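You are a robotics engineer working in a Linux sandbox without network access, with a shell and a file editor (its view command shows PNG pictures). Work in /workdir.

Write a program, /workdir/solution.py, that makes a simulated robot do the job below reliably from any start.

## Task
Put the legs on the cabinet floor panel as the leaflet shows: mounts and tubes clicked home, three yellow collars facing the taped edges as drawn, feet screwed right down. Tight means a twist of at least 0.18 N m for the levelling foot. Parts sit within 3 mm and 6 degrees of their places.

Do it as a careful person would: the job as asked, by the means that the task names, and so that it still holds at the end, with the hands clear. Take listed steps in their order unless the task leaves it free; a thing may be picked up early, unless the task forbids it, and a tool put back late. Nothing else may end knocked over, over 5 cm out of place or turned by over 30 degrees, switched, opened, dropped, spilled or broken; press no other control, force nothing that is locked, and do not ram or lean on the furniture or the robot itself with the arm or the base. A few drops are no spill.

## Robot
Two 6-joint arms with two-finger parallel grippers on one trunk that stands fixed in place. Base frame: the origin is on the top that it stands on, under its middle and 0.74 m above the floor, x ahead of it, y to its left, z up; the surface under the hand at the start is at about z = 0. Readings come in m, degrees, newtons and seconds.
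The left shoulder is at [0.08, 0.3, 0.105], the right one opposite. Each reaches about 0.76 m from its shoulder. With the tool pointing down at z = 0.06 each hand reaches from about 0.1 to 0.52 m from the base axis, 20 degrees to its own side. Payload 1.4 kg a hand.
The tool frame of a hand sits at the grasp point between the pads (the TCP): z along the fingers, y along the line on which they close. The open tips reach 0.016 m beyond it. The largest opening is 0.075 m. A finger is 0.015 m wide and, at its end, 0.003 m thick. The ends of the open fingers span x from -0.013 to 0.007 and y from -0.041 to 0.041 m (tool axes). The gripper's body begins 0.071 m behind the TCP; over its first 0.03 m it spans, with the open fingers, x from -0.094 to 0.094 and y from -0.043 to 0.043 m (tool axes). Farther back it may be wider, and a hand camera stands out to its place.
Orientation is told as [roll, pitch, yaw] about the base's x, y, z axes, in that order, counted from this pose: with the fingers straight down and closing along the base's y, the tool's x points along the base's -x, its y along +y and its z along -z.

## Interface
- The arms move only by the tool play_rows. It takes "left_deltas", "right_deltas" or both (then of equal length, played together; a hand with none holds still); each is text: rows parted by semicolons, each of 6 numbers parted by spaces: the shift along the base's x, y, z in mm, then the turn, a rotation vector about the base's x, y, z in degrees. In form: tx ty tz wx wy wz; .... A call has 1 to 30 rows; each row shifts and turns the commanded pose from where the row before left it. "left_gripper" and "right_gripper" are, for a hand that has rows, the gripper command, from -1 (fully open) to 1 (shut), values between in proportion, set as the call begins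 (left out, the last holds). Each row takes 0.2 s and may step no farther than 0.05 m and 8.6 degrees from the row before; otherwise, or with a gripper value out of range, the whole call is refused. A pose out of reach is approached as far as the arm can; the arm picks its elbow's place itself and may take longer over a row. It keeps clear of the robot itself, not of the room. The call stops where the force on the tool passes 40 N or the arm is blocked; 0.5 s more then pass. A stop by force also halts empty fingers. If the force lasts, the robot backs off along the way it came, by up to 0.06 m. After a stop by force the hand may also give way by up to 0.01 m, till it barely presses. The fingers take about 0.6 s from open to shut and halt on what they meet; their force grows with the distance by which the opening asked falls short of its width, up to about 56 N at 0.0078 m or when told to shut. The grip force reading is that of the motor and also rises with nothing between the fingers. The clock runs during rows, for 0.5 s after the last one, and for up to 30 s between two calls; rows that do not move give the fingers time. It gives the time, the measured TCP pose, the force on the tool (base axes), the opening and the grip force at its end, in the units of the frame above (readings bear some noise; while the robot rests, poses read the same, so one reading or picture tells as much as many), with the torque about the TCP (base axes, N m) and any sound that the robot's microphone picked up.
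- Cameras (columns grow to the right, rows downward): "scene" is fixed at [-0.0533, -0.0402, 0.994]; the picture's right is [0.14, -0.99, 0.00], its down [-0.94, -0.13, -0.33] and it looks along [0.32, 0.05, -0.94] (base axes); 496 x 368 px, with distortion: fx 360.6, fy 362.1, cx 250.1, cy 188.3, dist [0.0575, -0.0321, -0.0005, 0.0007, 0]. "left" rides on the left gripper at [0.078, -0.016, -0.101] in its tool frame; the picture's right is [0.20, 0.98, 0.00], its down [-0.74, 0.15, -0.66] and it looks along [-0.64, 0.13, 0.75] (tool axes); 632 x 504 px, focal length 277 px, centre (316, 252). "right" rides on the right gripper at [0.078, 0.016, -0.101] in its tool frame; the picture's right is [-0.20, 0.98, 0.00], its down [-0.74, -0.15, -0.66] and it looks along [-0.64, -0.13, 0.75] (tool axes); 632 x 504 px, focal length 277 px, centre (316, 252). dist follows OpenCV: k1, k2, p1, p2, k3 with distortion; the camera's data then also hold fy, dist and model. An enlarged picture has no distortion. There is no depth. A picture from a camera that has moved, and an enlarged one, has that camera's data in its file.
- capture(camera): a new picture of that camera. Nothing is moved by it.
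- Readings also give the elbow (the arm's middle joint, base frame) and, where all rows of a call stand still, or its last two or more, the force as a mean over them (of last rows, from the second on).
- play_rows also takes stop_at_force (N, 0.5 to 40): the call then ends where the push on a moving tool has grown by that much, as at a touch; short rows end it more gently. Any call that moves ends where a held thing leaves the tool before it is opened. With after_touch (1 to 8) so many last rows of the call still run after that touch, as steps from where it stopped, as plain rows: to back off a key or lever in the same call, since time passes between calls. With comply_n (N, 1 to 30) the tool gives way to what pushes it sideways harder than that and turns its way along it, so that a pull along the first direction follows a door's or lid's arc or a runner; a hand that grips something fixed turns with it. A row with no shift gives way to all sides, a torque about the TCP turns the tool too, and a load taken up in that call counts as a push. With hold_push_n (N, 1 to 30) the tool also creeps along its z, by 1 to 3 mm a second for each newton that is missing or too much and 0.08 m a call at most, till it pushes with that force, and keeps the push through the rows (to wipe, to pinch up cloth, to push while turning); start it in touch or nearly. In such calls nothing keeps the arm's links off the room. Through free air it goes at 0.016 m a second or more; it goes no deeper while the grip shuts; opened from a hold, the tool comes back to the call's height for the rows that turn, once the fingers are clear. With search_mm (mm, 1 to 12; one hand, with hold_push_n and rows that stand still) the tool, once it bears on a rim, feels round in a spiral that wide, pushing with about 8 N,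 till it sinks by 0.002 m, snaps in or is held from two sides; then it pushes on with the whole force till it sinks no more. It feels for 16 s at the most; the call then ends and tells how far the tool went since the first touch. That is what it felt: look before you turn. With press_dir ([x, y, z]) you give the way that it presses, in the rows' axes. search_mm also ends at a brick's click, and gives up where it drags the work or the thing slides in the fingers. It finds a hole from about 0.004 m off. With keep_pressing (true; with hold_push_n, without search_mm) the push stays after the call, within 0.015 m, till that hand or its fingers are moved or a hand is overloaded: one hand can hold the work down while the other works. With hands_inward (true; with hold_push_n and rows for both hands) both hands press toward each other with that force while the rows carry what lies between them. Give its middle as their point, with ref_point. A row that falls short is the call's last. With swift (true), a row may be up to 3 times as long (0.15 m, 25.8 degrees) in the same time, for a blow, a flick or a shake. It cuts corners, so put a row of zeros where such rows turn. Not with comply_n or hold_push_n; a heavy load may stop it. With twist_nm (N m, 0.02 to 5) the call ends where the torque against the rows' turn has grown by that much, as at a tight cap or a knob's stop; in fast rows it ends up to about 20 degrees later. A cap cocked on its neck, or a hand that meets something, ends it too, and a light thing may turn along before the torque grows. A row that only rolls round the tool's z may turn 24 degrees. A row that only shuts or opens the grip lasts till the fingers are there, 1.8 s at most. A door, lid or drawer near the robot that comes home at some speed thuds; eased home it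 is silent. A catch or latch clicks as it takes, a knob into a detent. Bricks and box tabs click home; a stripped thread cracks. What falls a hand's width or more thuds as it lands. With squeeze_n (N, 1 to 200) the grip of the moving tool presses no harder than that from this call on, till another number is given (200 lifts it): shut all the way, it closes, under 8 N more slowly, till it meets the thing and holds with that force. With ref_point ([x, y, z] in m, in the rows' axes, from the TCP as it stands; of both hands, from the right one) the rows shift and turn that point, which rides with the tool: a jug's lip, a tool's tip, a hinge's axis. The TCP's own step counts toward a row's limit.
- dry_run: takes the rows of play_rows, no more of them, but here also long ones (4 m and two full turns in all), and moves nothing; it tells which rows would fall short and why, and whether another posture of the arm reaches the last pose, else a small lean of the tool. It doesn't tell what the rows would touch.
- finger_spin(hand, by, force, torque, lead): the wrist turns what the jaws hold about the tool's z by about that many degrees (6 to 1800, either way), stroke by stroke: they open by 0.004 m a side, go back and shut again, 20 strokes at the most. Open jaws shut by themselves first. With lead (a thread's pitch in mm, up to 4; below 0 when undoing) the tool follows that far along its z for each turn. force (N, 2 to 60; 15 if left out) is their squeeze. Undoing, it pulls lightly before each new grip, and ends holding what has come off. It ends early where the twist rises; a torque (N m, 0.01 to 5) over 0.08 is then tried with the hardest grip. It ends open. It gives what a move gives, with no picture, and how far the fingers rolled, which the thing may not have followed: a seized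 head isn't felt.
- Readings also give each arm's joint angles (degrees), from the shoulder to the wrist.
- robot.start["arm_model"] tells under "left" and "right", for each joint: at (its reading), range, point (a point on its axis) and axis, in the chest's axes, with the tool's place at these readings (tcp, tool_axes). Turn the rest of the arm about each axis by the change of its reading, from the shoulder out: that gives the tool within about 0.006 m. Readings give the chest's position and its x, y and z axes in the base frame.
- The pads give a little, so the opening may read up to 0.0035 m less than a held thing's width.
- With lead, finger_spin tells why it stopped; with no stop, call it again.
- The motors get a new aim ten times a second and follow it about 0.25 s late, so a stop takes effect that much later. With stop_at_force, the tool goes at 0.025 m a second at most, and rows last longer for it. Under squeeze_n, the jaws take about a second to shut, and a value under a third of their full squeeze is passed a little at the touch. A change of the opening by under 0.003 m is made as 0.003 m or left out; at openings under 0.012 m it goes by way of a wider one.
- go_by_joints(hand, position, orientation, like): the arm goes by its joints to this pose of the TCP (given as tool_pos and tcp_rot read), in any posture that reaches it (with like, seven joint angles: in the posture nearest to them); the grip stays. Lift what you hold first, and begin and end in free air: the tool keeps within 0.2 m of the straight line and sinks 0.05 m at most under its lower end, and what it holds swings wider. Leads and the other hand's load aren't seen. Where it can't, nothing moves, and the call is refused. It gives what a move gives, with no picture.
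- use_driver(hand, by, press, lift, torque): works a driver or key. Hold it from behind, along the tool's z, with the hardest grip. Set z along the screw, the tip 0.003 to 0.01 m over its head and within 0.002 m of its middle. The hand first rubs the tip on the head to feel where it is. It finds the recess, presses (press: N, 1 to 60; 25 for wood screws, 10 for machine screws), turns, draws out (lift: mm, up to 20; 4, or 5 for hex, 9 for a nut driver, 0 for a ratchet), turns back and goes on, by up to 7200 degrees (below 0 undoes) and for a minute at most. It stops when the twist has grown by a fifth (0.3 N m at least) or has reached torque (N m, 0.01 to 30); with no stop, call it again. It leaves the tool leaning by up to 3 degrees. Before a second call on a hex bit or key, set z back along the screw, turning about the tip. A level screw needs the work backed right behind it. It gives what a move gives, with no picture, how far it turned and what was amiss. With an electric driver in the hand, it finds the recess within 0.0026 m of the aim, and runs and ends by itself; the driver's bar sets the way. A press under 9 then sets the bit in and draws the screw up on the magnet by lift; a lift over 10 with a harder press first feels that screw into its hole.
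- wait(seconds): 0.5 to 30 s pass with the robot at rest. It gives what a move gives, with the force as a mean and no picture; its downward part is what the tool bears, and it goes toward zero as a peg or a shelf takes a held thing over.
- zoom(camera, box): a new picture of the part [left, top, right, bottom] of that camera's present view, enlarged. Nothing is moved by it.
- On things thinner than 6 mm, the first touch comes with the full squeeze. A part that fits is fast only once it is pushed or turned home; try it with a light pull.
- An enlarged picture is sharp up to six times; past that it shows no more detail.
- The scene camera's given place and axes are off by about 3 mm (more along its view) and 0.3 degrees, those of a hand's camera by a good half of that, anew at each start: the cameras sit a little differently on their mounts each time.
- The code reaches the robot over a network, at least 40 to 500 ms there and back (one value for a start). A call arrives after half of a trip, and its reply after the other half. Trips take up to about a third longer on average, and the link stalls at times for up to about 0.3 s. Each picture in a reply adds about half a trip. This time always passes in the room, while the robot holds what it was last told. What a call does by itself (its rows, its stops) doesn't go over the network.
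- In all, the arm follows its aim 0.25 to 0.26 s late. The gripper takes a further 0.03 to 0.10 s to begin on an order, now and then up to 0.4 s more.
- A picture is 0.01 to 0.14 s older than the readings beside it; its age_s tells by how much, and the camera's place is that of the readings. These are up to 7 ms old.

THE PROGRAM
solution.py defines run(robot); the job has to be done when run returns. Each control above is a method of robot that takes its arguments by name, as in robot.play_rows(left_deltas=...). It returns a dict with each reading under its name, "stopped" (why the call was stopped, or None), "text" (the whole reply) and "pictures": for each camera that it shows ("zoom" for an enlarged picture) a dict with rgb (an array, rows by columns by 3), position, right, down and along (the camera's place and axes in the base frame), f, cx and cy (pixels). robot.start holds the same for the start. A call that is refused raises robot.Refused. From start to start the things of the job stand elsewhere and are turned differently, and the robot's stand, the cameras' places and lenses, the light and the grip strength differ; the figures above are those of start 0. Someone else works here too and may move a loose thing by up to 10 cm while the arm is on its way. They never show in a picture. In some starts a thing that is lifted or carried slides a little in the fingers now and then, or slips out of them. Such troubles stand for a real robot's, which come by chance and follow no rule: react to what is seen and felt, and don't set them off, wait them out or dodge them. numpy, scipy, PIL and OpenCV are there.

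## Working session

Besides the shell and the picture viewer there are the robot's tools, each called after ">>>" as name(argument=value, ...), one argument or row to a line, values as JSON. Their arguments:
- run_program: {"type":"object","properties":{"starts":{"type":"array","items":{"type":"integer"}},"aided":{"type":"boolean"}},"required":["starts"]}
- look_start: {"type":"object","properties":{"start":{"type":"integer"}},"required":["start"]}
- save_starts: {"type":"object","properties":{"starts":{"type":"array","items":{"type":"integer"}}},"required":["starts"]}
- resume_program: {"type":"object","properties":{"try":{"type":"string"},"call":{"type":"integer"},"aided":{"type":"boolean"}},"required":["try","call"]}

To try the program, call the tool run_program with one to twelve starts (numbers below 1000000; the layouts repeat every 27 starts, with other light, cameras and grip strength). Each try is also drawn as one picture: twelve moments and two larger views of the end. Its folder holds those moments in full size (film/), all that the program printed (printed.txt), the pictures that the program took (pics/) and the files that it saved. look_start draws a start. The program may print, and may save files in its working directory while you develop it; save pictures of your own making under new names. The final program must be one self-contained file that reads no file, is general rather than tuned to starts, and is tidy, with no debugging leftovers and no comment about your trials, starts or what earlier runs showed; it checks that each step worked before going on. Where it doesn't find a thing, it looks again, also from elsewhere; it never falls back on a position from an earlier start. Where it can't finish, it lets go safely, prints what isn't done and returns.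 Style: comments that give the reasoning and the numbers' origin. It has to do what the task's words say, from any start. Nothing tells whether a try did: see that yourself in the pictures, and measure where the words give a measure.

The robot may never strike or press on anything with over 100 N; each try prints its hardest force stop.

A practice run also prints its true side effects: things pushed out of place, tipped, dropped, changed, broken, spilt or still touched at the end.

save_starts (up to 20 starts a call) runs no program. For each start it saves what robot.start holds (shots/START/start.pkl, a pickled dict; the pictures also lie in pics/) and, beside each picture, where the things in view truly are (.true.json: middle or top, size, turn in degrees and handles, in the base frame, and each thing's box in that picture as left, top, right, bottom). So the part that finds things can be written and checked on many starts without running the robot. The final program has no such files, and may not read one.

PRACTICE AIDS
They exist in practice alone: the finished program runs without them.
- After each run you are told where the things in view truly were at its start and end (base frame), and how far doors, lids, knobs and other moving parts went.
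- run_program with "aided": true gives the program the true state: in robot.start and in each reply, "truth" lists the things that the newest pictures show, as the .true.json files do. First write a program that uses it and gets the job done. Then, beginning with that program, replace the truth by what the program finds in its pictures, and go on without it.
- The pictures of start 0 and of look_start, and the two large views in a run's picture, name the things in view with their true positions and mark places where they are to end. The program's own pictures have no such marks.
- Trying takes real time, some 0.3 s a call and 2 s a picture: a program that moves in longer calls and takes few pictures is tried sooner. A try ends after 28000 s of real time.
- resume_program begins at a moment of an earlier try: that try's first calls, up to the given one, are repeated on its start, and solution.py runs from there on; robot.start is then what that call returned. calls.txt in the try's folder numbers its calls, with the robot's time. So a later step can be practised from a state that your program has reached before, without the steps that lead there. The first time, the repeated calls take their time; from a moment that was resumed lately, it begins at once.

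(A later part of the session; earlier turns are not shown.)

View /workdir/v/a.png

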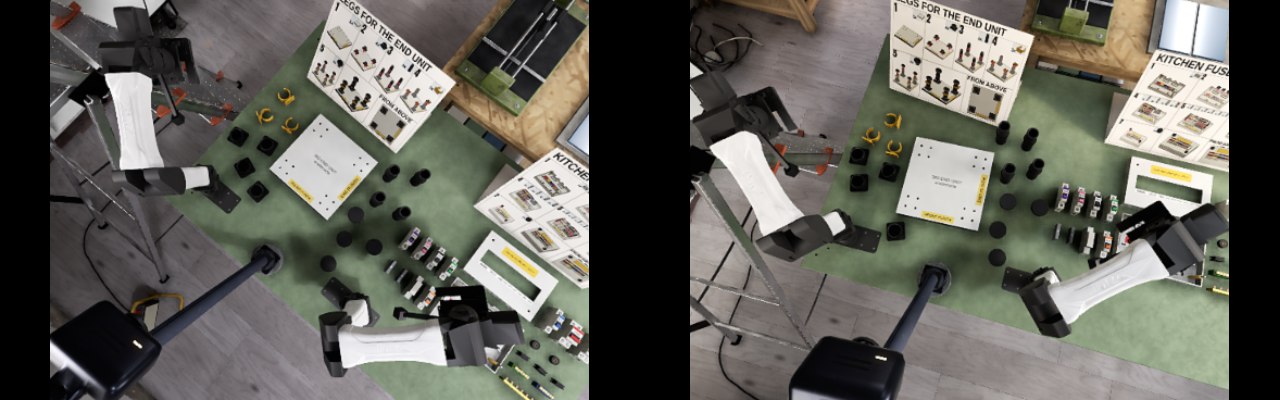

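```bash
cd /workdir && ls && ls dev old runs && wc -l dev/* && cat dev/a_geom.py dev/b_kin.py
```

```text
bx.sh
dev
lg.sh
lv.py
mont.py
old
pics
plot.py
runs
shots
solution.py
start0
t.py
v
dev:
a_geom.py
b_kin.py
c_holes.py
d_fit.py
e10.py
e_parts.py
f_arm.py
x_arm.py
x_dev.py

old:
cal.py
core0.py
e1.py
e2.py
e3.py
e4.py
e5.py
e6.py
e7.py
e8.py
e9.py
kin0.py
t1.py
t10.py
t11.py
t2.py
t3.py
t4.py
t5.py
t6.py
t7.py
t8.py
t9.py
x_arm.py

runs:
002_start0
003_start0
004_start0
004_start3
004_start6
005_start0
006_start0
007_start0
008_start0
009_start0
010_start0
010_start4
011_start0
012_start0
013_start0
014_start0
015_start0
016_start1
016_start7
017_start1
017_start12
017_start19
017_start2
017_start4
017_start7
  120 dev/a_geom.py
  131 dev/b_kin.py
   77 dev/c_holes.py
  163 dev/d_fit.py
   47 dev/e10.py
   33 dev/e_parts.py
  133 dev/f_arm.py
  177 dev/x_arm.py
   10 dev/x_dev.py
  891 total
import itertools

import cv2
import numpy as np
from scipy.optimize import least_squares
from scipy.spatial.transform import Rotation

UP = np.array([0.0, 0.0, 1.0])
TOOL_DOWN = np.diag([-1.0, 1.0, -1.0])    # tool axes at roll = pitch = yaw = 0


def rot(vector):
    """Rotation matrix of a rotation vector (radians)."""
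    return cv2.Rodrigues(np.asarray(vector, float))[0]


def rotvec(matrix):
    return Rotation.from_matrix(matrix).as_rotvec()


def about_z(degrees):
    return rot([0.0, 0.0, np.radians(degrees)])


def wrap(degrees, period=360.0):
    return (degrees + period / 2) % period - period / 2


def heading(vector):
    return np.degrees(np.arctan2(vector[1], vector[0]))


def norm(vector):
    return float(np.linalg.norm(vector))


def angle_about(axis, a, b):
    """The turn (radians) about the axis from direction a to direction b."""
    across = [axis[1] * a[2] - axis[2] * a[1], axis[2] * a[0] - axis[0] * a[2], axis[0] * a[1] - axis[1] * a[0]]
    return np.arctan2(b @ across, a @ b - (a @ axis) * (b @ axis))


class Pose:
    """A rigid frame: origin p and axes R (as columns)."""

    def __init__(self, p=(0, 0, 0), R=None):
        self.p = np.array(p, float)
        self.R = np.eye(3) if R is None else np.array(R, float)

    def __mul__(self, other):
        return Pose(self.p + self.R @ other.p, self.R @ other.R)

    def __call__(self, points):
        return np.asarray(points, float) @ self.R.T + self.p

    def inv(self):
        return Pose(-self.R.T @ self.p, self.R.T)

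    def shifted(self, shift):
        return Pose(self.p + shift, self.R)

    def raised(self, height):
        return Pose(self.p + height * UP, self.R)

    def nudged(self, twist):
        """Shifted by twist[:3] and turned about its own origin by twist[3:], both in base axes."""
        return Pose(self.p + twist[:3], rot(twist[3:]) @ self.R)

    def twist_to(self, other):
        return np.r_[other.p - self.p, rotvec(other.R @ self.R.T)]

    def turned_about(self, point, turn):
        return Pose(point + turn @ (self.p - point), turn @ self.R)

    @property
    def yaw(self):
        return heading(self.R[:, 0])

    @property
    def tilt(self):
        return np.degrees(np.arccos(np.clip(self.R[2, 2], -1, 1)))


def flat_pose(x, y, z, yaw=0.0):
    return Pose((x, y, z), about_z(yaw))


def tool_pose(point, azimuth, lean):
    """Fingers leaning from straight down toward the azimuth; the pads stay upright."""
    return Pose(point, about_z(azimuth) @ rot([0.0, -np.radians(lean), 0.0]) @ TOOL_DOWN)


class View:
    """A picture without distortion, with the camera's corrected pose (right, down, along)."""

    def __init__(self, picture, correct=lambda pose: pose):
        self.rgb = np.ascontiguousarray(picture["rgb"])
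        self.f = float(picture["f"])
        self.centre = np.array([picture["cx"], picture["cy"]], float)
        axes = np.array([picture["right"], picture["down"], picture["along"]], float).T
        self.given = Pose(picture["position"], Rotation.from_matrix(axes).as_matrix())
        self.pose = correct(self.given)
        self.size = np.array(self.rgb.shape[1::-1])
        self.shades = {}

    def project(self, points, pose=None):
        pose = pose or self.pose
        local = (np.asarray(points, float) - pose.p) @ pose.R
        return local[..., :2] / np.maximum(local[..., 2:], 1e-3) * self.f + self.centre

    def rays(self, pixels):
        flat = (np.asarray(pixels, float) - self.centre) / self.f
        return np.concatenate([flat, np.ones(flat.shape[:-1] + (1,))], -1) @ self.pose.R.T

    def on_plane(self, pixels, z):
        rays = self.rays(pixels)
        return self.pose.p + rays * (z - self.pose.p[2]) / np.minimum(rays[..., 2:], -1e-3)

    def inside(self, pixels, border=2):
        return np.all((pixels > border) & (pixels < self.size - 1 - border), axis=-1)


JOINTS = [0, 1, 3, 4, 5, 6]    # the third of the seven readings is a joint that this arm lacks


class Kinematics:
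    """The nominal arm of robot.start["arm_model"] and its errors, learnt from pictures."""

    # Errors: 6 joint offsets, 4 sags (rad per N m, joints 2 to 5), 6 backlashes, the arm's
    # stand (shift, tilt) and the camera's seat (shift, turn). Means and spreads are those of
    # hand-camera measurements of this arm; the seat's are the ones that the manual gives.
    ERROR_MEAN = np.r_[np.zeros(6), np.radians([0.04, 0.08, 0.24, 0.28]),
                       np.radians([-0.13, -0.01, -0.01, 0, -0.06, -0.04]),
                       0, 0, 0, 0, np.radians(-0.9), 0, np.zeros(6)]
    ERROR_SPREAD = np.r_[np.radians([1.0, 0.7, 0.7, 2.0, 2.0, 3.0]), np.radians([0.03, 0.06, 0.08, 0.2]),
                         np.radians([0.03] * 6), 0.01, 0.01, 0.004, np.radians([0.4, 0.4, 0.6]),
                         [0.0017] * 3, np.radians([0.17] * 3)]

    def __init__(self, model, chest):
        self.q0 = np.radians(model["at"])[JOINTS]
        self.limits = np.radians(model["range"])[JOINTS]
        self.points = np.array(model["point"])[JOINTS] + chest
        self.axes = np.array(model["axis"])[JOINTS]
        self.axes /= np.linalg.norm(self.axes, axis=1)[:, None]
        axes = Rotation.from_matrix(np.array(model["tool_axes"]).T).as_matrix()
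        self.home = Pose(np.array(model["tcp"]) + chest, axes)
        self.base = self.points[0]
        self.cross = self.points[5] + self.axes[5] * ((self.points[4] - self.points[5]) @ self.axes[5])
        self.errors = self.ERROR_MEAN.copy()

    def forward(self, q):
        """The tool's pose, and each joint's axis and a point on it."""
        R, t = np.eye(3), np.zeros(3)
        axes, points = np.empty((6, 3)), np.empty((6, 3))
        for i in range(6):
            axes[i], points[i] = R @ self.axes[i], R @ self.points[i] + t
            R = R @ rot(self.axes[i] * (q[i] - self.q0[i]))
            t = points[i] - R @ self.points[i]
        return Pose(R @ self.home.p + t, R @ self.home.R), axes, points

    def inverse(self, pose):
        """Joint angles for a pose as the motors read it (elbow up), or None.

        Joints 2 to 4 are parallel, and the last two axes meet in the arm's plane."""
        (spin, pitch, _, _, swing, roll), (_, shoulder, elbow, wrist, _, _) = self.axes, self.points
        target = (pose * self.home.inv())(self.cross)
        d1 = angle_about(spin, self.cross - self.base, target - self.base)
        back = rot(-spin * d1)
        turn = back @ pose.R @ self.home.R.T
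        d234 = angle_about(pitch, roll, turn @ roll)
        tipped = rot(pitch * d234)
        d5 = angle_about(swing, roll, tipped.T @ turn @ roll)
        d6 = angle_about(roll, swing, rot(-swing * d5) @ tipped.T @ turn @ swing)
        span = self.base + back @ (target - self.base) - tipped @ (self.cross - wrist) - shoulder
        upper, fore = elbow - shoulder, wrist - elbow
        cosine = (span @ span - upper @ upper - fore @ fore) / (2 * norm(upper) * norm(fore))
        if abs(cosine) > 1:
            return None
        d3 = np.arccos(cosine) - angle_about(pitch, upper, fore)
        d2 = angle_about(pitch, upper + rot(pitch * d3) @ fore, span)
        return self.q0 + wrap(np.array([d1, d2, d3, d234 - d2 - d3, d5, d6]), 2 * np.pi)

    def jacobian(self, q):
        tool, axes, points = self.forward(q)
        return np.vstack([np.cross(axes, tool.p - points).T, axes.T])

    def margin(self, q):
        """Degrees to the nearest joint limit."""
        if q is None:
            return -np.inf
        return np.degrees(min((q - self.limits[:, 0]).min(), (self.limits[:, 1] - q).min()))

    def gravity_torques(self, q):
        """From rough link masses (kg); only the shape matters, the sag factors are fitted."""
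        tool, axes, at = self.forward(q)
        centres = np.array([(at[1] + at[2]) / 2, (at[2] + at[3]) / 2, (at[3] + at[4]) / 2, at[5],
                            tool.p - 0.11 * tool.R[:, 2]])
        weights = 9.81 * np.array([1.4, 1.0, 0.45, 0.4, 0.6])
        torques = np.zeros(6)
        for i in range(1, 6):
            moment = weights[i - 1:] @ (centres[i - 1:] - at[i])
            torques[i] = axes[i, 1] * moment[0] - axes[i, 0] * moment[1]
        return torques

    def correction(self, q, direction, errors=None, torques=None):
        """The motion that takes the tool from where it is read to where it is."""
        e = self.errors if errors is None else errors
        torques = self.gravity_torques(q) if torques is None else torques
        bend = e[:6] + e[10:16] * direction
        bend[1:5] += e[6:10] * torques[1:5]
        stand = Pose().turned_about(self.base, rot(e[19:22])).shifted(e[16:19])
        return stand * self.forward(q + bend)[0] * self.forward(q)[0].inv()

    def camera_seat(self, errors=None):
        e = self.errors if errors is None else errors
        return Pose(e[22:25], rot(e[25:28]))

    def solve(self, pose):
        """Joint readings at which the tool truly has this pose, or None."""
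        q = self.inverse(pose)
        for _ in range(2):
            if q is not None:
                q = self.inverse(self.correction(q, 0.0).inv() * pose)
        return q

    def true_pose(self, q):
        return self.correction(q, 0.0) * self.forward(q)[0]

    def calibrate(self, shots):
        """Fit the errors to shots: (q, direction, given camera pose, seen pose, its weights).

        Returns each shot's misfit in standard deviations."""
        torques = [self.gravity_torques(shot[0]) for shot in shots]

        def misfit(x):
            e = self.ERROR_MEAN + x * self.ERROR_SPREAD
            seat = self.camera_seat(e)
            return np.concatenate([weights @ seen.twist_to(self.correction(q, direction, e, torque) * given * seat)
                                   for (q, direction, given, seen, weights), torque in zip(shots, torques)])

        x, trust = (self.errors - self.ERROR_MEAN) / self.ERROR_SPREAD, np.ones(6 * len(shots))
        for _ in range(3):
            misses = misfit(x)
            rows = np.array([misfit(x + 0.01 * unit) - misses for unit in np.eye(len(x))]).T / 0.01
            for _ in range(4):    # a shot that disagrees with the others loses its weight
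                step = np.linalg.solve(rows.T * trust @ rows + np.eye(len(x)), -rows.T * trust @ misses - x)
                sizes = np.sqrt(((misses + rows @ step).reshape(-1, 6) ** 2).mean(axis=1))
                trust = np.repeat(1 / (1 + (sizes / 2) ** 2), 6)
            x = x + step
        self.errors = self.ERROR_MEAN + x * self.ERROR_SPREAD
        return sizes
```

```bash
cd /workdir && cat dev/c_holes.py dev/d_fit.py dev/e_parts.py
```

```text
# The panel's frame lies in the middle of its top face; -x points to the FRONT tape and -y to
# the END tape. Sizes are measured in hand-camera pictures.
PANEL_TOP = 0.018
LEG_PLACES = np.array([[0.088, -0.092, 0], [0.088, 0.092, 0], [-0.088, -0.092, 0], [-0.088, 0.092, 0]])
PEG_PLACES = 0.016 * np.array([[1, 1, 0], [-1, 1, 0], [-1, -1, 0], [1, -1, 0]])
HOLES = (LEG_PLACES[:, None] + PEG_PLACES).reshape(-1, 3)
HOLE_RADIUS = 0.004
TAPES = np.array([point for along in np.linspace(-0.04, 0.04, 17) for point in ([-0.115, along, 0], [along, -0.115, 0])])


def dark_spots(view):
    """Middles (pixels) of the dark spots that have a hole's size if they lie on the panel."""
    grey = cv2.cvtColor(view.rgb, cv2.COLOR_RGB2GRAY).astype(np.float32)
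    widest = int(2.6 * HOLE_RADIUS * view.f / (view.pose.p[2] - PANEL_TOP)) + 5
    paper = cv2.morphologyEx(cv2.GaussianBlur(grey, (0, 0), 1.0), cv2.MORPH_CLOSE, np.ones((widest | 1,) * 2))
    dark = (grey < 0.72 * paper) & (paper > 60)
    _, _, stats, middles = cv2.connectedComponentsWithStats(dark.astype(np.uint8))
    stats, middles = stats[1:], middles[1:]
    rays = view.rays(middles)
    depth = (view.pose.p[2] - PANEL_TOP) / np.maximum(-rays[:, 2], 1e-3)
    area = np.pi * (HOLE_RADIUS * view.f / depth) ** 2 * np.maximum(-rays[:, 2], 1e-3)
    good = (stats[:, 4] > 0.5 * area) & (stats[:, 4] < 1.7 * area + 8) & (stats[:, 4] > 6)
    good &= (stats[:, 4] > 0.5 * stats[:, 2] * stats[:, 3]) & view.inside(middles, stats[:, 2:4].max(1)[:, None] / 2 + 1)
    return middles[good]


def vote_for_panel(view, panel, reach, turns):
    """The panel's pose that puts most holes on dark spots, up to reach (m) from the given one."""
    ground, best = view.on_plane(dark_spots(view), PANEL_TOP), (4.0, None)
    # Each pairing of a spot with a hole proposes a shift; the right one suits many other pairs.
    for turn in turns:
        turned = panel.turned_about(panel.p, about_z(turn))
        shifts = (ground[:, None] - turned(HOLES)).reshape(-1, 3)
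        shifts = shifts[np.linalg.norm(shifts, axis=1) < reach]
        if len(shifts):
            votes = np.exp(-((shifts[:, None] - shifts) ** 2).sum(2) / 0.007 ** 2).sum(1)
            if votes.max() > best[0]:
                best = (votes.max(), turned.shifted(shifts[votes.argmax()]))
    return best[1]


def match_holes(view, panel, reach):
    """The camera's pose from the panel's holes, which lie up to reach (m) from where expected.

    Returns the pose and the matrix that weighs a twist from it, or None."""
    spots, holes = dark_spots(view), panel(HOLES)
    seen = vote_for_panel(view, panel, reach, range(-12, 13, 2))
    if seen is None:
        return None
    pose, loose = panel * seen.inv() * view.pose, np.r_[[1 / 0.02] * 3, [1 / 0.06] * 3]
    for tolerance in (0.014, 0.012, 0.008, 0.004, 0.002, 0.001):
        gaps = np.linalg.norm(view.project(holes, pose)[:, None] - spots, axis=2)
        hit = gaps.min(1) < tolerance * view.f / np.linalg.norm(holes - pose.p, axis=1)
        if hit.sum() < 7:
            return None
        targets, start = spots[gaps.argmin(1)[hit]], pose
        fit = least_squares(lambda x: np.r_[(view.project(holes[hit], start.nudged(x)) - targets).ravel(), 0.1 * loose * x],
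                            np.zeros(6), loss="soft_l1")
        pose = start.nudged(fit.x)
    if np.sqrt(np.mean(fit.fun[:-6] ** 2)) > 0.4 or hit.reshape(4, 4).any(1).sum() < 3:
        return None
    # Spots are found to 0.15 px; what the arm's model can't explain is 0.35 mm and 0.08 degrees.
    covariance = np.linalg.inv(fit.jac.T @ fit.jac) * 0.15 ** 2 + np.diag([0.00035] * 3 + [0.0014] * 3) ** 2
    return pose, np.linalg.cholesky(np.linalg.inv(covariance)).T


def panel_in(view, guess):
    """The panel's pose anywhere within 0.25 m of the guess; the yellow tapes tell its sides."""
    panel = vote_for_panel(view, guess, 0.25, range(-90, 90, 2))
    if panel is None:
        return None
    # The holes look the same after half a turn, and nearly so after a quarter.
    turned = [panel.turned_about(panel.p, about_z(turn)) for turn in (0, 90, 180, 270)]
    yellow = [sample(shade(view, "yellow"), view.project(pose(TAPES))[None]).mean() for pose in turned]
    return turned[int(np.argmax(yellow))]


def prism(outline, z0, z1):
    """Corners (m) of an upright convex solid; the arguments are in mm."""
    outline = np.asarray(outline, float)
    return np.vstack([np.c_[outline, np.full(len(outline), z)] for z in (z0, z1)]) / 1000


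def circle(radius, x=0.0, y=0.0, start=0.0, end=360.0, count=36):
    angles = np.radians(np.linspace(start, end, count, endpoint=end - start < 360))
    return np.c_[x + radius * np.cos(angles), y + radius * np.sin(angles)]


def rectangle(x0, x1, y0, y1):
    return np.array([[x0, y0], [x1, y0], [x1, y1], [x0, y1]], float)


def lathe(*profile, x=0.0, y=0.0):
    """A convex turned solid from (radius, z) pairs in mm."""
    return np.vstack([np.c_[circle(radius, x, y), np.full(36, z)] for radius, z in profile]) / 1000


def hull_of(pixels):
    """Indices of a point set's outline, clockwise in the picture."""
    return cv2.convexHull(pixels.astype(np.float32), returnPoints=False)[:, 0]


def cover(view, solids, grow=0):
    """Mask of the pixels that convex solids (corners in the base frame) cover."""
    mask = np.zeros(view.rgb.shape[:2], np.uint8)
    for solid in solids:
        depth = (solid - view.pose.p) @ view.pose.R[:, 2]
        if depth.max() > 0.02:
            pixels = np.clip(view.project(solid[depth > 0.01]), -20000, 20000)
            cv2.fillConvexPoly(mask, np.round(pixels[hull_of(pixels)] * 8).astype(np.int32), 1, shift=3)
    return cv2.dilate(mask, np.ones((2 * grow + 1,) * 2)) if grow else mask


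def outline(view, solids, pose, spacing=0.002):
    """Points (in the part's frame) along its silhouette, with their outward normals in the picture."""
    points, normals, hulls = [], [], []
    for solid in solids:
        pixels = view.project(pose(solid))
        order = hull_of(pixels)
        corners, pixels = solid[order], pixels[order]
        hulls.append(pixels)
        steps, sides = np.roll(corners, -1, 0) - corners, np.roll(pixels, -1, 0) - pixels
        run = np.r_[0, np.cumsum(np.linalg.norm(sides, axis=1))]
        stride = spacing * view.f / max((pose.p - view.pose.p) @ view.pose.R[:, 2], 0.03)
        at = np.arange(stride / 2, run[-1], stride)
        k = np.searchsorted(run, at, side="right") - 1
        length = (run[k + 1] - run[k])[:, None]
        points.append(corners[k] + steps[k] * (at - run[k])[:, None] / length)
        normals.append(sides[k][:, ::-1] * [1, -1] / length)
    points, normals = np.vstack(points), np.vstack(normals)
    # A point is on the silhouette if the spot just outside it belongs to none of the solids.
    beyond, free = view.project(pose(points)) + 1.5 * normals, np.ones(len(points), bool)
    for pixels in hulls:
        outward = (np.roll(pixels, -1, 0) - pixels)[:, ::-1] * [1, -1]
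        free &= (beyond @ outward.T > (pixels * outward).sum(1)).any(1)
    return points[free], normals[free]


def sample(image, pixels):
    grid = pixels.astype(np.float32).reshape(-1, pixels.shape[-2], 2)
    return cv2.remap(image, grid, None, cv2.INTER_LINEAR, borderMode=cv2.BORDER_REPLICATE).reshape(pixels.shape[:-1])


def shade(view, colour):
    """A picture in which a thing of this colour is higher than what surrounds it.

    Logarithms make the edges equally strong in light and in shadow."""
    if colour not in view.shades:
        red, green, blue = np.log(cv2.GaussianBlur(view.rgb.astype(np.float32), (0, 0), 0.7) + 12).transpose(2, 0, 1)
        view.shades[colour] = {"black": -green, "white": (red + blue) / 2, "yellow": red - blue}[colour]
    return view.shades[colour]


def find_edges(view, colour, pixels, normals, reach):
    """Along each normal, the offset (pixels) of the best fall in shade, and the fall's height."""
    offsets = np.arange(-reach - 1.0, reach + 1.5, 0.5)
    line = sample(shade(view, colour), pixels[:, None] + offsets[:, None] * normals[:, None])
    # The place is taken from plain brightness: in logarithms it would lean to the dark side.
    fall = line[:, :-4] - line[:, 4:]
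    k = (fall * np.exp(-(offsets[2:-2] / (1.5 * reach)) ** 2)).argmax(1)
    rows = np.arange(len(k))[:, None]
    near = np.clip(k[:, None] + np.arange(-2, 7), 0, len(offsets) - 1)
    plain = line[rows, near] if colour == "yellow" else np.exp(line[rows, near] * (-1 if colour == "black" else 1))
    slope = np.abs(np.diff(plain, axis=1)) ** 2 + 1e-9
    middles = (offsets[near[:, 1:]] + offsets[near[:, :-1]]) / 2
    return (slope * middles).sum(1) / slope.sum(1), fall[rows[:, 0], k]


def edge_support(view, colour, pixels, normals, width):
    """0 to 1 at each pixel: how clearly the shade falls across it along the normal."""
    image = shade(view, colour)
    fall = sample(image, pixels - width * normals) - sample(image, pixels + width * normals)
    return np.clip(fall / 0.35, -0.3, 1.0)


def visible_outline(view, solids, pose, hidden):
    points, normals = outline(view, solids, pose)
    pixels = view.project(pose(points))
    good = view.inside(pixels, 4) & (sample(hidden, pixels[None])[0] == 0)
    return points[good], normals[good]


def fit_outline(views, solids, pose, colour, freedom, blockers, sweep=()):
    """Refine a thing's pose so that its silhouette lies on the pictures' edges.

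    freedom: rows of twists (about the thing's origin), each one standard deviation long.
    blockers: for each view the solids that hide the thing or merge with it.
    sweep: rows of freedom to be searched first, over three deviations either way.
    Returns the pose and the share of the visible silhouette that lies on an edge."""
    start, x = pose, np.zeros(len(freedom))
    scales = [view.f / max(norm(pose.p - view.pose.p), 0.05) for view in views]    # pixels a metre
    masks = [cover(view, solids_, int(0.001 * scale) + 1) for view, solids_, scale in zip(views, blockers, scales)]
    if sweep:
        outlines = [visible_outline(view, solids, pose, mask) for view, mask in zip(views, masks)]
        span, width = 3.0, 0.0025
        for _ in range(3):
            trials = np.tile(x, (9 ** len(sweep), 1))
            trials[:, list(sweep)] += list(itertools.product(np.linspace(-span, span, 9), repeat=len(sweep)))
            twists = trials @ freedom
            turns = Rotation.from_rotvec(twists[:, 3:]).as_matrix() @ start.R
            score = -0.1 * (trials ** 2).sum(1)
            for view, scale, (points, normals) in zip(views, scales, outlines):
                if len(points):
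                    moved = points @ turns.transpose(0, 2, 1) + (start.p + twists[:, :3])[:, None]
                    score += edge_support(view, colour, view.project(moved), normals, max(1.2, width * scale)).sum(1)
            x, span, width = trials[score.argmax()], span / 3, width / 2
    share = 0.0
    for reach in (0.003, 0.0015, 0.001, 0.001):
        pose, rows, misses, strong = start.nudged(x @ freedom), [], [], []
        for view, scale, mask in zip(views, scales, masks):
            points, normals = visible_outline(view, solids, pose, mask)
            if len(points):
                pixels = view.project(pose(points))
                offsets, heights = find_edges(view, colour, pixels, normals, max(2, round(reach * scale)))
                noise = 0.2 + 0.00012 * scale    # pixels: the picture's grain and the model's roughness
                moves = [view.project(pose.nudged(0.01 * twist)(points)) - pixels for twist in freedom]
                rows.append((np.array(moves) * normals).sum(2).T / 0.01 / noise)
                misses.append(offsets / noise)
                strong.append(np.clip(heights / 0.3, 0, 1) * (heights > 0.08))
        if not rows or sum(map(len, rows)) < 12:
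            return start, 0.0
        rows, misses, strong = np.vstack(rows), np.concatenate(misses), np.concatenate(strong)
        step = np.zeros(len(x))
        for tolerance in (6.0, 4.0, 2.5, 2.0, 2.0):
            weights = 0.3 * strong / (1 + ((misses - rows @ step) / tolerance) ** 2) ** 2
            step = np.linalg.solve(rows.T * weights @ rows + np.eye(len(x)), rows.T * weights @ misses - x)
        x = x + step
        share = float(np.mean(strong * (np.abs(misses - rows @ step) < 2.5)))
    return start.nudged(x @ freedom), share


def freedom_about(pose, frame, shifts, turns):
    """Twists of a thing that may shift (mm) along and turn (degrees) about a frame's axes."""
    rows = [np.r_[axis * size / 1000, 0, 0, 0] for axis, size in zip(frame.R.T, shifts)]
    for axis, size in zip(frame.R.T, turns):
        turn = axis * np.radians(size)
        rows.append(np.r_[np.cross(turn, pose.p - frame.p), turn])
    return np.array(rows)


# Each part's origin is on its axis, in the face that it stands on; sizes in mm, measured in
# close pictures. A collar's plate looks along its -x.
def rounded_square(half, radius):
    inner = half - radius
    return np.vstack([circle(radius, inner * np.sign(np.cos(np.radians(a + 45))),
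                             inner * np.sign(np.sin(np.radians(a + 45))), a, a + 90, 6) for a in (0, 90, 180, 270)])


SHAPES = {
    "mount": [np.vstack([prism(rounded_square(29, 7), 9.4, 12.5), prism(rounded_square(28.5, 7), 9, 13)]),
              lathe((22.5, 13), (22.5, 34.4), (21.9, 35))]
    + [lathe((2.8, 0), (3.8, 1.5), (3.8, 9), x=1000 * x, y=1000 * y) for x, y, _ in PEG_PLACES],
    "tube": [lathe((17, 0), (18, 1), (18, 103.4), (17.4, 104)), lathe((20.5, 57), (21, 57.5), (21, 61.5), (20.5, 62))],
    "collar": [prism(np.vstack([circle(22.3, 0, 0, a, a + 23.7, 4), circle(18.6, 0, 0, a, a + 23.7, 2)]), 0, 14.7)
               for a in 37.8 + 23.7 * np.arange(12)]
    + [prism(rectangle(-31.1, -27.5, -20, 20), 0, 24), prism(rectangle(-27.5, -21.3, -4, 4), 0, 14.7)],
    "foot": [lathe((25.7, 27), (26.7, 28), (26.7, 38.8), (25.7, 41)), lathe((11.3, 0), (13, 2), (13, 27))],
}
COLOURS = {"mount": "black", "tube": "black", "collar": "yellow", "foot": "black"}
PANEL_SHAPE = [prism(rectangle(-133, 133, -132, 132), -18, 0)]


def hand_solids(gap):
    """Fingers and body in the tool's frame, measured from the other hand's camera."""
    # Cuts through a finger at z: its span in x and its thickness (mm).
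    cuts = [(16, -6, 6, 3), (-30, -42, 9, 12), (-56, -90, 10, 30), (-72, -90, 10, 30)]
    solids = [prism(rectangle(-92, 10, -43, 43), -101, -71)]
    for side in (1, -1):
        rings = [prism(rectangle(x0, x1, side * 500 * gap, side * (500 * gap + thick)), z, z)[:4] for z, x0, x1, thick in cuts]
        solids += [np.vstack(pair) for pair in zip(rings, rings[1:])]
    return solids
```

```bash
cd /workdir && cat dev/f_arm.py dev/x_dev.py dev/e10.py lv.py bx.sh lg.sh
```

```text
STILL = np.zeros(6)
FULL_GAP = 0.075
# Joint stiffness (N m a radian), measured by pressing the shut fingers on the panel.
STIFFNESS = np.array([80.0, 80.0, 80.0, 10.0, 10.0, 10.0])


def enlarged(robot, camera, whole, points, least):
    """An enlarged picture round these points; whole is a plain view with the camera's present pose."""
    pixels = whole.project(points)
    low, high = np.clip(pixels.min(0), 0, whole.size), np.clip(pixels.max(0), 0, whole.size)
    half = whole.size / 2 * np.clip(((high - low) / whole.size).max(), least, 1.0)
    middle = np.clip((low + high) / 2, half, whole.size - half)
    box = [int(round(edge)) for edge in np.r_[middle - half, middle + half]]
    return robot.zoom(camera=camera, box=box)["pictures"]["zoom"]


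class Arm:
    """One arm. Its pose is the true one as far as known: the reading with the learnt errors."""

    def __init__(self, robot, side, sounds):
        self.robot, self.side, self.sounds = robot, side, sounds
        self.outward = 1 if side == "left" else -1
        self.kin = Kinematics(robot.start["arm_model"][side], np.array(robot.start["chest position"]))
        self.q = np.radians(robot.start[side + "_joint angles"])[JOINTS]
        self.direction = np.zeros(6)    # the side of its backlash that each joint lies on
        self.held = None                # the part in the fingers, and its pose in the tool's frame
        self.note(robot.start)
        self.lens = View(robot.start["pictures"][side])
        self.lens_place = self.read.inv() * self.lens.given

    def note(self, reply):
        self.reply = reply
        q = np.radians(reply[self.side + "_joint angles"])[JOINTS]
        self.direction = np.clip(self.direction + (q - self.q) / np.radians(0.15), -1, 1)
        self.q = q
        turn = Rotation.from_euler("xyz", reply[self.side + "_tcp_rot"], degrees=True).as_matrix()
        self.read = Pose(reply[self.side + "_tool_pos"], turn @ TOOL_DOWN)
        self.fix = self.kin.correction(q, self.direction)
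        self.pose = self.fix * self.read
        self.force = np.array(reply[self.side + "_contact_force"])
        self.torque = np.array(reply[self.side + "_ft_torque"])
        self.gap = reply[self.side + "_finger_gap"]
        self.stopped = reply.get("stopped")

    def play(self, twists, gap=None, **options):
        """Play twists (m, radians) as rows, cut to the allowed length; False if it was stopped."""
        rows = []
        for twist in twists:
            pieces = int(max(norm(twist[:3]) / 0.045, norm(twist[3:]) / 0.14)) + 1
            rows += [" ".join(f"{value:.3f}" for value in np.r_[1000 * twist[:3], np.degrees(twist[3:])] / pieces)] * pieces
        if gap is not None:
            options[self.side + "_gripper"] = float(np.clip(1 - 2 * gap / FULL_GAP, -1, 1))
        for first in range(0, len(rows), 30):
            reply = self.robot.play_rows(**{self.side + "_deltas": ";".join(rows[first:first + 30])}, **options)
            self.sounds += [sound for sound in ("snap", "pop") if sound in str(reply.get("heard", ""))]
            self.note(reply)
            if self.stopped:
                return False
        return True

    def twists_through(self, postures):
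        poses = [self.kin.forward(q)[0] for q in postures]
        return [a.twist_to(b) for a, b in zip(poses, poses[1:])]

    def follow(self, postures, **options):
        """Go through joint postures. Rows are relative, so the arm's present sag is carried along."""
        return self.play(self.twists_through([self.kin.inverse(self.read)] + list(postures)) + [STILL], **options)

    def line(self, pose, step=0.012, **options):
        """Go straight to a pose; False if it is out of reach or the arm was stopped."""
        twist = self.pose.twist_to(pose)
        count = int(max(norm(twist[:3]) / step, norm(twist[3:]) / 0.08)) + 1
        # The reading's error changes along the way, but over a short line it changes evenly.
        end = self.kin.solve(pose)
        if self.kin.margin(end) < -1:
            return False
        whole = self.read.twist_to(self.kin.correction(end, self.direction).inv() * pose)
        return self.play([whole / count] * count + [STILL], **options)

    def settle(self, pose, tolerance=0.001, tries=4):
        """Friction leaves each move about 1 mm off, so correct until it happens to be close."""
        for attempt in range(tries + 1):
            miss = self.pose.twist_to(pose)
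            if norm(miss[:3]) < tolerance and norm(miss[3:]) < 8 * tolerance:
                return True
            if attempt == tries or abs(self.force[2]) > 6 or not self.line(pose):
                return False

    def shift(self, height, rows=1, **options):
        return self.play([np.r_[height / rows * UP, 0, 0, 0]] * rows + [STILL], **options)

    def azimuth(self, point):
        return heading(np.asarray(point) - self.kin.base)

    def within_reach(self, pose, margin=4.0):
        """The posture for a pose, with as little extra lean away from the shoulder as it takes."""
        across = about_z(self.azimuth(pose.p))[:, 1]
        for extra in range(0, 61, 3):
            leaning = pose.turned_about(pose.p, rot(-across * np.radians(extra)))
            if self.kin.margin(self.kin.inverse(leaning)) > margin - 6:
                q = self.kin.solve(leaning)
                if self.kin.margin(q) > margin:
                    return q
        return None

    def between(self, start, end):
        """Postures from start to end, evenly by the joints, in steps of 5 degrees or 25 mm."""
        distance = norm(self.kin.forward(start)[0].p - self.kin.forward(end)[0].p)
        count = int(max(np.degrees(np.abs(end - start).max()) / 5, distance / 0.025)) + 1
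        return [start + (end - start) * (i + 1) / count for i in range(count)]

    def look(self, points=None):
        """A picture from the hand's camera, enlarged round the points if any are given."""
        def correct(pose):
            return self.fix * pose * self.kin.camera_seat()

        if points is None:
            return View(self.robot.capture(camera=self.side)["pictures"][self.side], correct)
        self.lens.pose = correct(self.read * self.lens_place)
        return View(enlarged(self.robot, self.side, self.lens, points, 0.3), correct)

    def hand(self):
        return [self.pose(solid) for solid in hand_solids(self.gap + 0.001)]

    def links(self):
        """Rough solids round the whole arm, which is 0.1 m thick at most, to mask it in pictures."""
        at = self.fix(self.kin.forward(self.q)[2])
        joints = [self.kin.base * [1, 1, 0], at[1], at[2], at[3], at[4], self.pose([-0.04, 0, -0.11]),
                  self.pose(self.lens_place.p)]
        ball = np.vstack([lathe((30, -50), (55, -20), (55, 20), (30, 50))[::4]])
        return [np.vstack([a + ball, b + ball]) for a, b in zip(joints, joints[1:])] + self.hand()


import pickle,time
LOG=open('log.txt','w')
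np.set_printoptions(precision=2,suppress=True,linewidth=200)
def log(*a): print(*a,file=LOG,flush=True)
SAVED=[]
def save(name,view,**k):
    SAVED.append(dict(name=name,jpg=cv2.imencode('.png',view.rgb)[1],f=view.f,cx=view.centre[0],cy=view.centre[1],p=view.pose.p,R=view.pose.R,gp=view.given.p,gR=view.given.R,**k))
def dump(): pickle.dump(SAVED,open('views.pkl','wb'))
def run(robot):
  try:
    arms=[Arm(robot,s,[]) for s in ('left','right')]
    def go(a,P):
        q=a.within_reach(P)
        if q is None: log('no reach',P.p); return False
        ok=a.follow(a.between(a.q,q))
        for k in a.reply:
            if 'out of reach' in k: log(a.side,P.p,k,a.reply[k][:120])
        return ok
    def park(a): go(a,tool_pose(a.kin.base*[1,1,0]+about_z(45*a.outward)@[.21,0,.25],45*a.outward,25))
    for a in arms:
        a.line(tool_pose(a.pose.p+[-.03,0,.06],0,15)); park(a)
    whole=View(robot.start['pictures']['scene'])
    def scene(name,x0,x1,y0,y1):
        v=View(enlarged(robot,'scene',whole,prism(rectangle(x0,x1,y0,y1),0,50),.17)); save(name,v,block=arms[0].links()+arms[1].links()); return v
    v=scene('scene_panel',110,530,-130,320)
    panel=panel_in(v,flat_pose(.32,.09,PANEL_TOP))
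    T=[t for t in robot.start['truth'] if 'panel' in t['name']][0]; log('panel',panel.p*1000,panel.yaw,T['centre'],T['yaw']+90)
    v=View(enlarged(robot,'scene',whole,panel(PANEL_SHAPE[0]),.17)); save('scene_close',v,block=arms[0].links()+arms[1].links())
    panel=vote_for_panel(v,panel,.02,np.arange(-3,3.1,.5)); m=match_holes(v,panel,.02); log('panel',panel.p*1000,panel.yaw,m and v.pose.twist_to(m[0])*1000)
    scene('scene_l',50,620,50,550); scene('scene_r',50,680,-380,120)
    for a in arms:
        az0=a.azimuth(panel.p); u=about_z(az0); shots=[]; views=[]
        extra=max(0,norm((panel.p-a.kin.base)[:2])-.42)*.6
        for k,(back,side,z,daz,lean) in enumerate([(.06,0,.2,0,16),(.08,.06,.17,-35,10),(.02,.09,.19,-55,25),(.0,0,.22,0,25),(.03,-.09,.19,55,25),(.08,-.06,.17,35,10),(.12,0,.15,0,0),(.05,0,.15,0,30)]):
            p=panel.p+u@[-back-extra,side,0]; p[2]=z
            if not go(a,tool_pose(p,az0+daz,lean)): continue
            v=a.look(); m=match_holes(v,panel,0.06); views.append((f'cal{a.side[0]}{k}',v,a.q,a.direction,a.read,a.gap,arms[a.side=='left'].links(),m))
            if m: shots.append((a.q,a.direction,v.given,*m))
            if len(shots)==1 and m: a.kin.calibrate(shots); a.note(a.reply)
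            if k==3: scene('scene_'+a.side,*((50,620,50,550) if a.side=='left' else (50,680,-380,120)))
        log('cal',a.side,a.kin.calibrate(shots)); shots=[]
        for name,v,q,d,read,gap,other,m in views:
            v.pose=a.kin.correction(q,d)*v.given*a.kin.camera_seat(); m=match_holes(v,panel,.03)
            if m: shots.append((q,d,v.given,*m))
        log('cal',a.side,a.kin.calibrate(shots),((a.kin.errors-a.kin.ERROR_MEAN)/a.kin.ERROR_SPREAD).round(1)); a.note(a.reply)
        for k,(az,r,z,daz,lean) in enumerate([(-60,.28,.17,0,0),(-30,.25,.17,75,0),(-10,.24,.17,0,0),(0,.38,.19,0,15),(25,.25,.17,0,0),(20,.25,.17,-90,0)]):
            az*=a.outward; daz*=a.outward
            if not go(a,tool_pose(a.kin.base*[1,1,0]+about_z(az)@[r,0,z],az+daz,lean)): continue
            views.append((f'fan{a.side[0]}{k}',a.look(),a.q,a.direction,a.read,a.gap,arms[a.side=='left'].links(),None))
        for name,v,q,d,read,gap,other,m in views:
            fix=a.kin.correction(q,d); v.pose=fix*v.given*a.kin.camera_seat(); save(name,v,block=other+[(fix*read)(s) for s in hand_solids(gap+.001)],q=q,d=d)
        park(a)
    r=robot.wait(seconds=.5)
    pickle.dump(dict(truth=robot.start['truth'],truth2=r.get('truth'),panel=(panel.p,panel.R),model=robot.start['arm_model'],err=[a.kin.errors for a in arms]),open('state.pkl','wb'))
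  finally: dump()
import pickle,glob,sys
for f in sorted(glob.glob('/workdir/dev/[a-j]_*.py')): exec(open(f).read())
from mont import mont
np.set_printoptions(precision=2,suppress=True,linewidth=170)
def load(d=None):
    d=d or sorted(glob.glob('/workdir/runs/*'))[-1]
    out={}
    for s in pickle.load(open(d+'/views.pkl','rb')):
        v=View(dict(rgb=s['rgb'] if 'rgb' in s else cv2.imdecode(s['jpg'],1),f=s['f'],cx=s['cx'],cy=s['cy'],position=s['p'],right=s['R'][:,0],down=s['R'][:,1],along=s['R'][:,2])); v.meta=s; out[s['name']]=v
    return out
def bgr(v,gamma=0.55,flip=False,name=True):
    im=(255*(v.rgb[:,:,::-1]/255.)**gamma).astype(np.uint8).copy()
    if flip: im=im[::-1,::-1].copy()
    if name: cv2.putText(im,v.meta['name'],(5,22),0,.7,(0,0,255),2)
    return im
if __name__=="__main__":
    V=load(); pre=tuple(sys.argv[3:]) or ('',)
    mont([bgr(v,flip=True) for n,v in V.items() if n.startswith(pre)],'v/a.png',int(sys.argv[1]),float(sys.argv[2]))
cat dev/[a-j]_*.py dev/x_dev.py "$@" > solution.py
d=$(ls -d runs/* | tail -1); [ -n "$1" ] && d=$(ls -d runs/$1* | tail -1)
grep -v settle $d/log.txt | sed 's/az.lean.roll//; s/  */ /g' | cut -c1-${2:-170}
```

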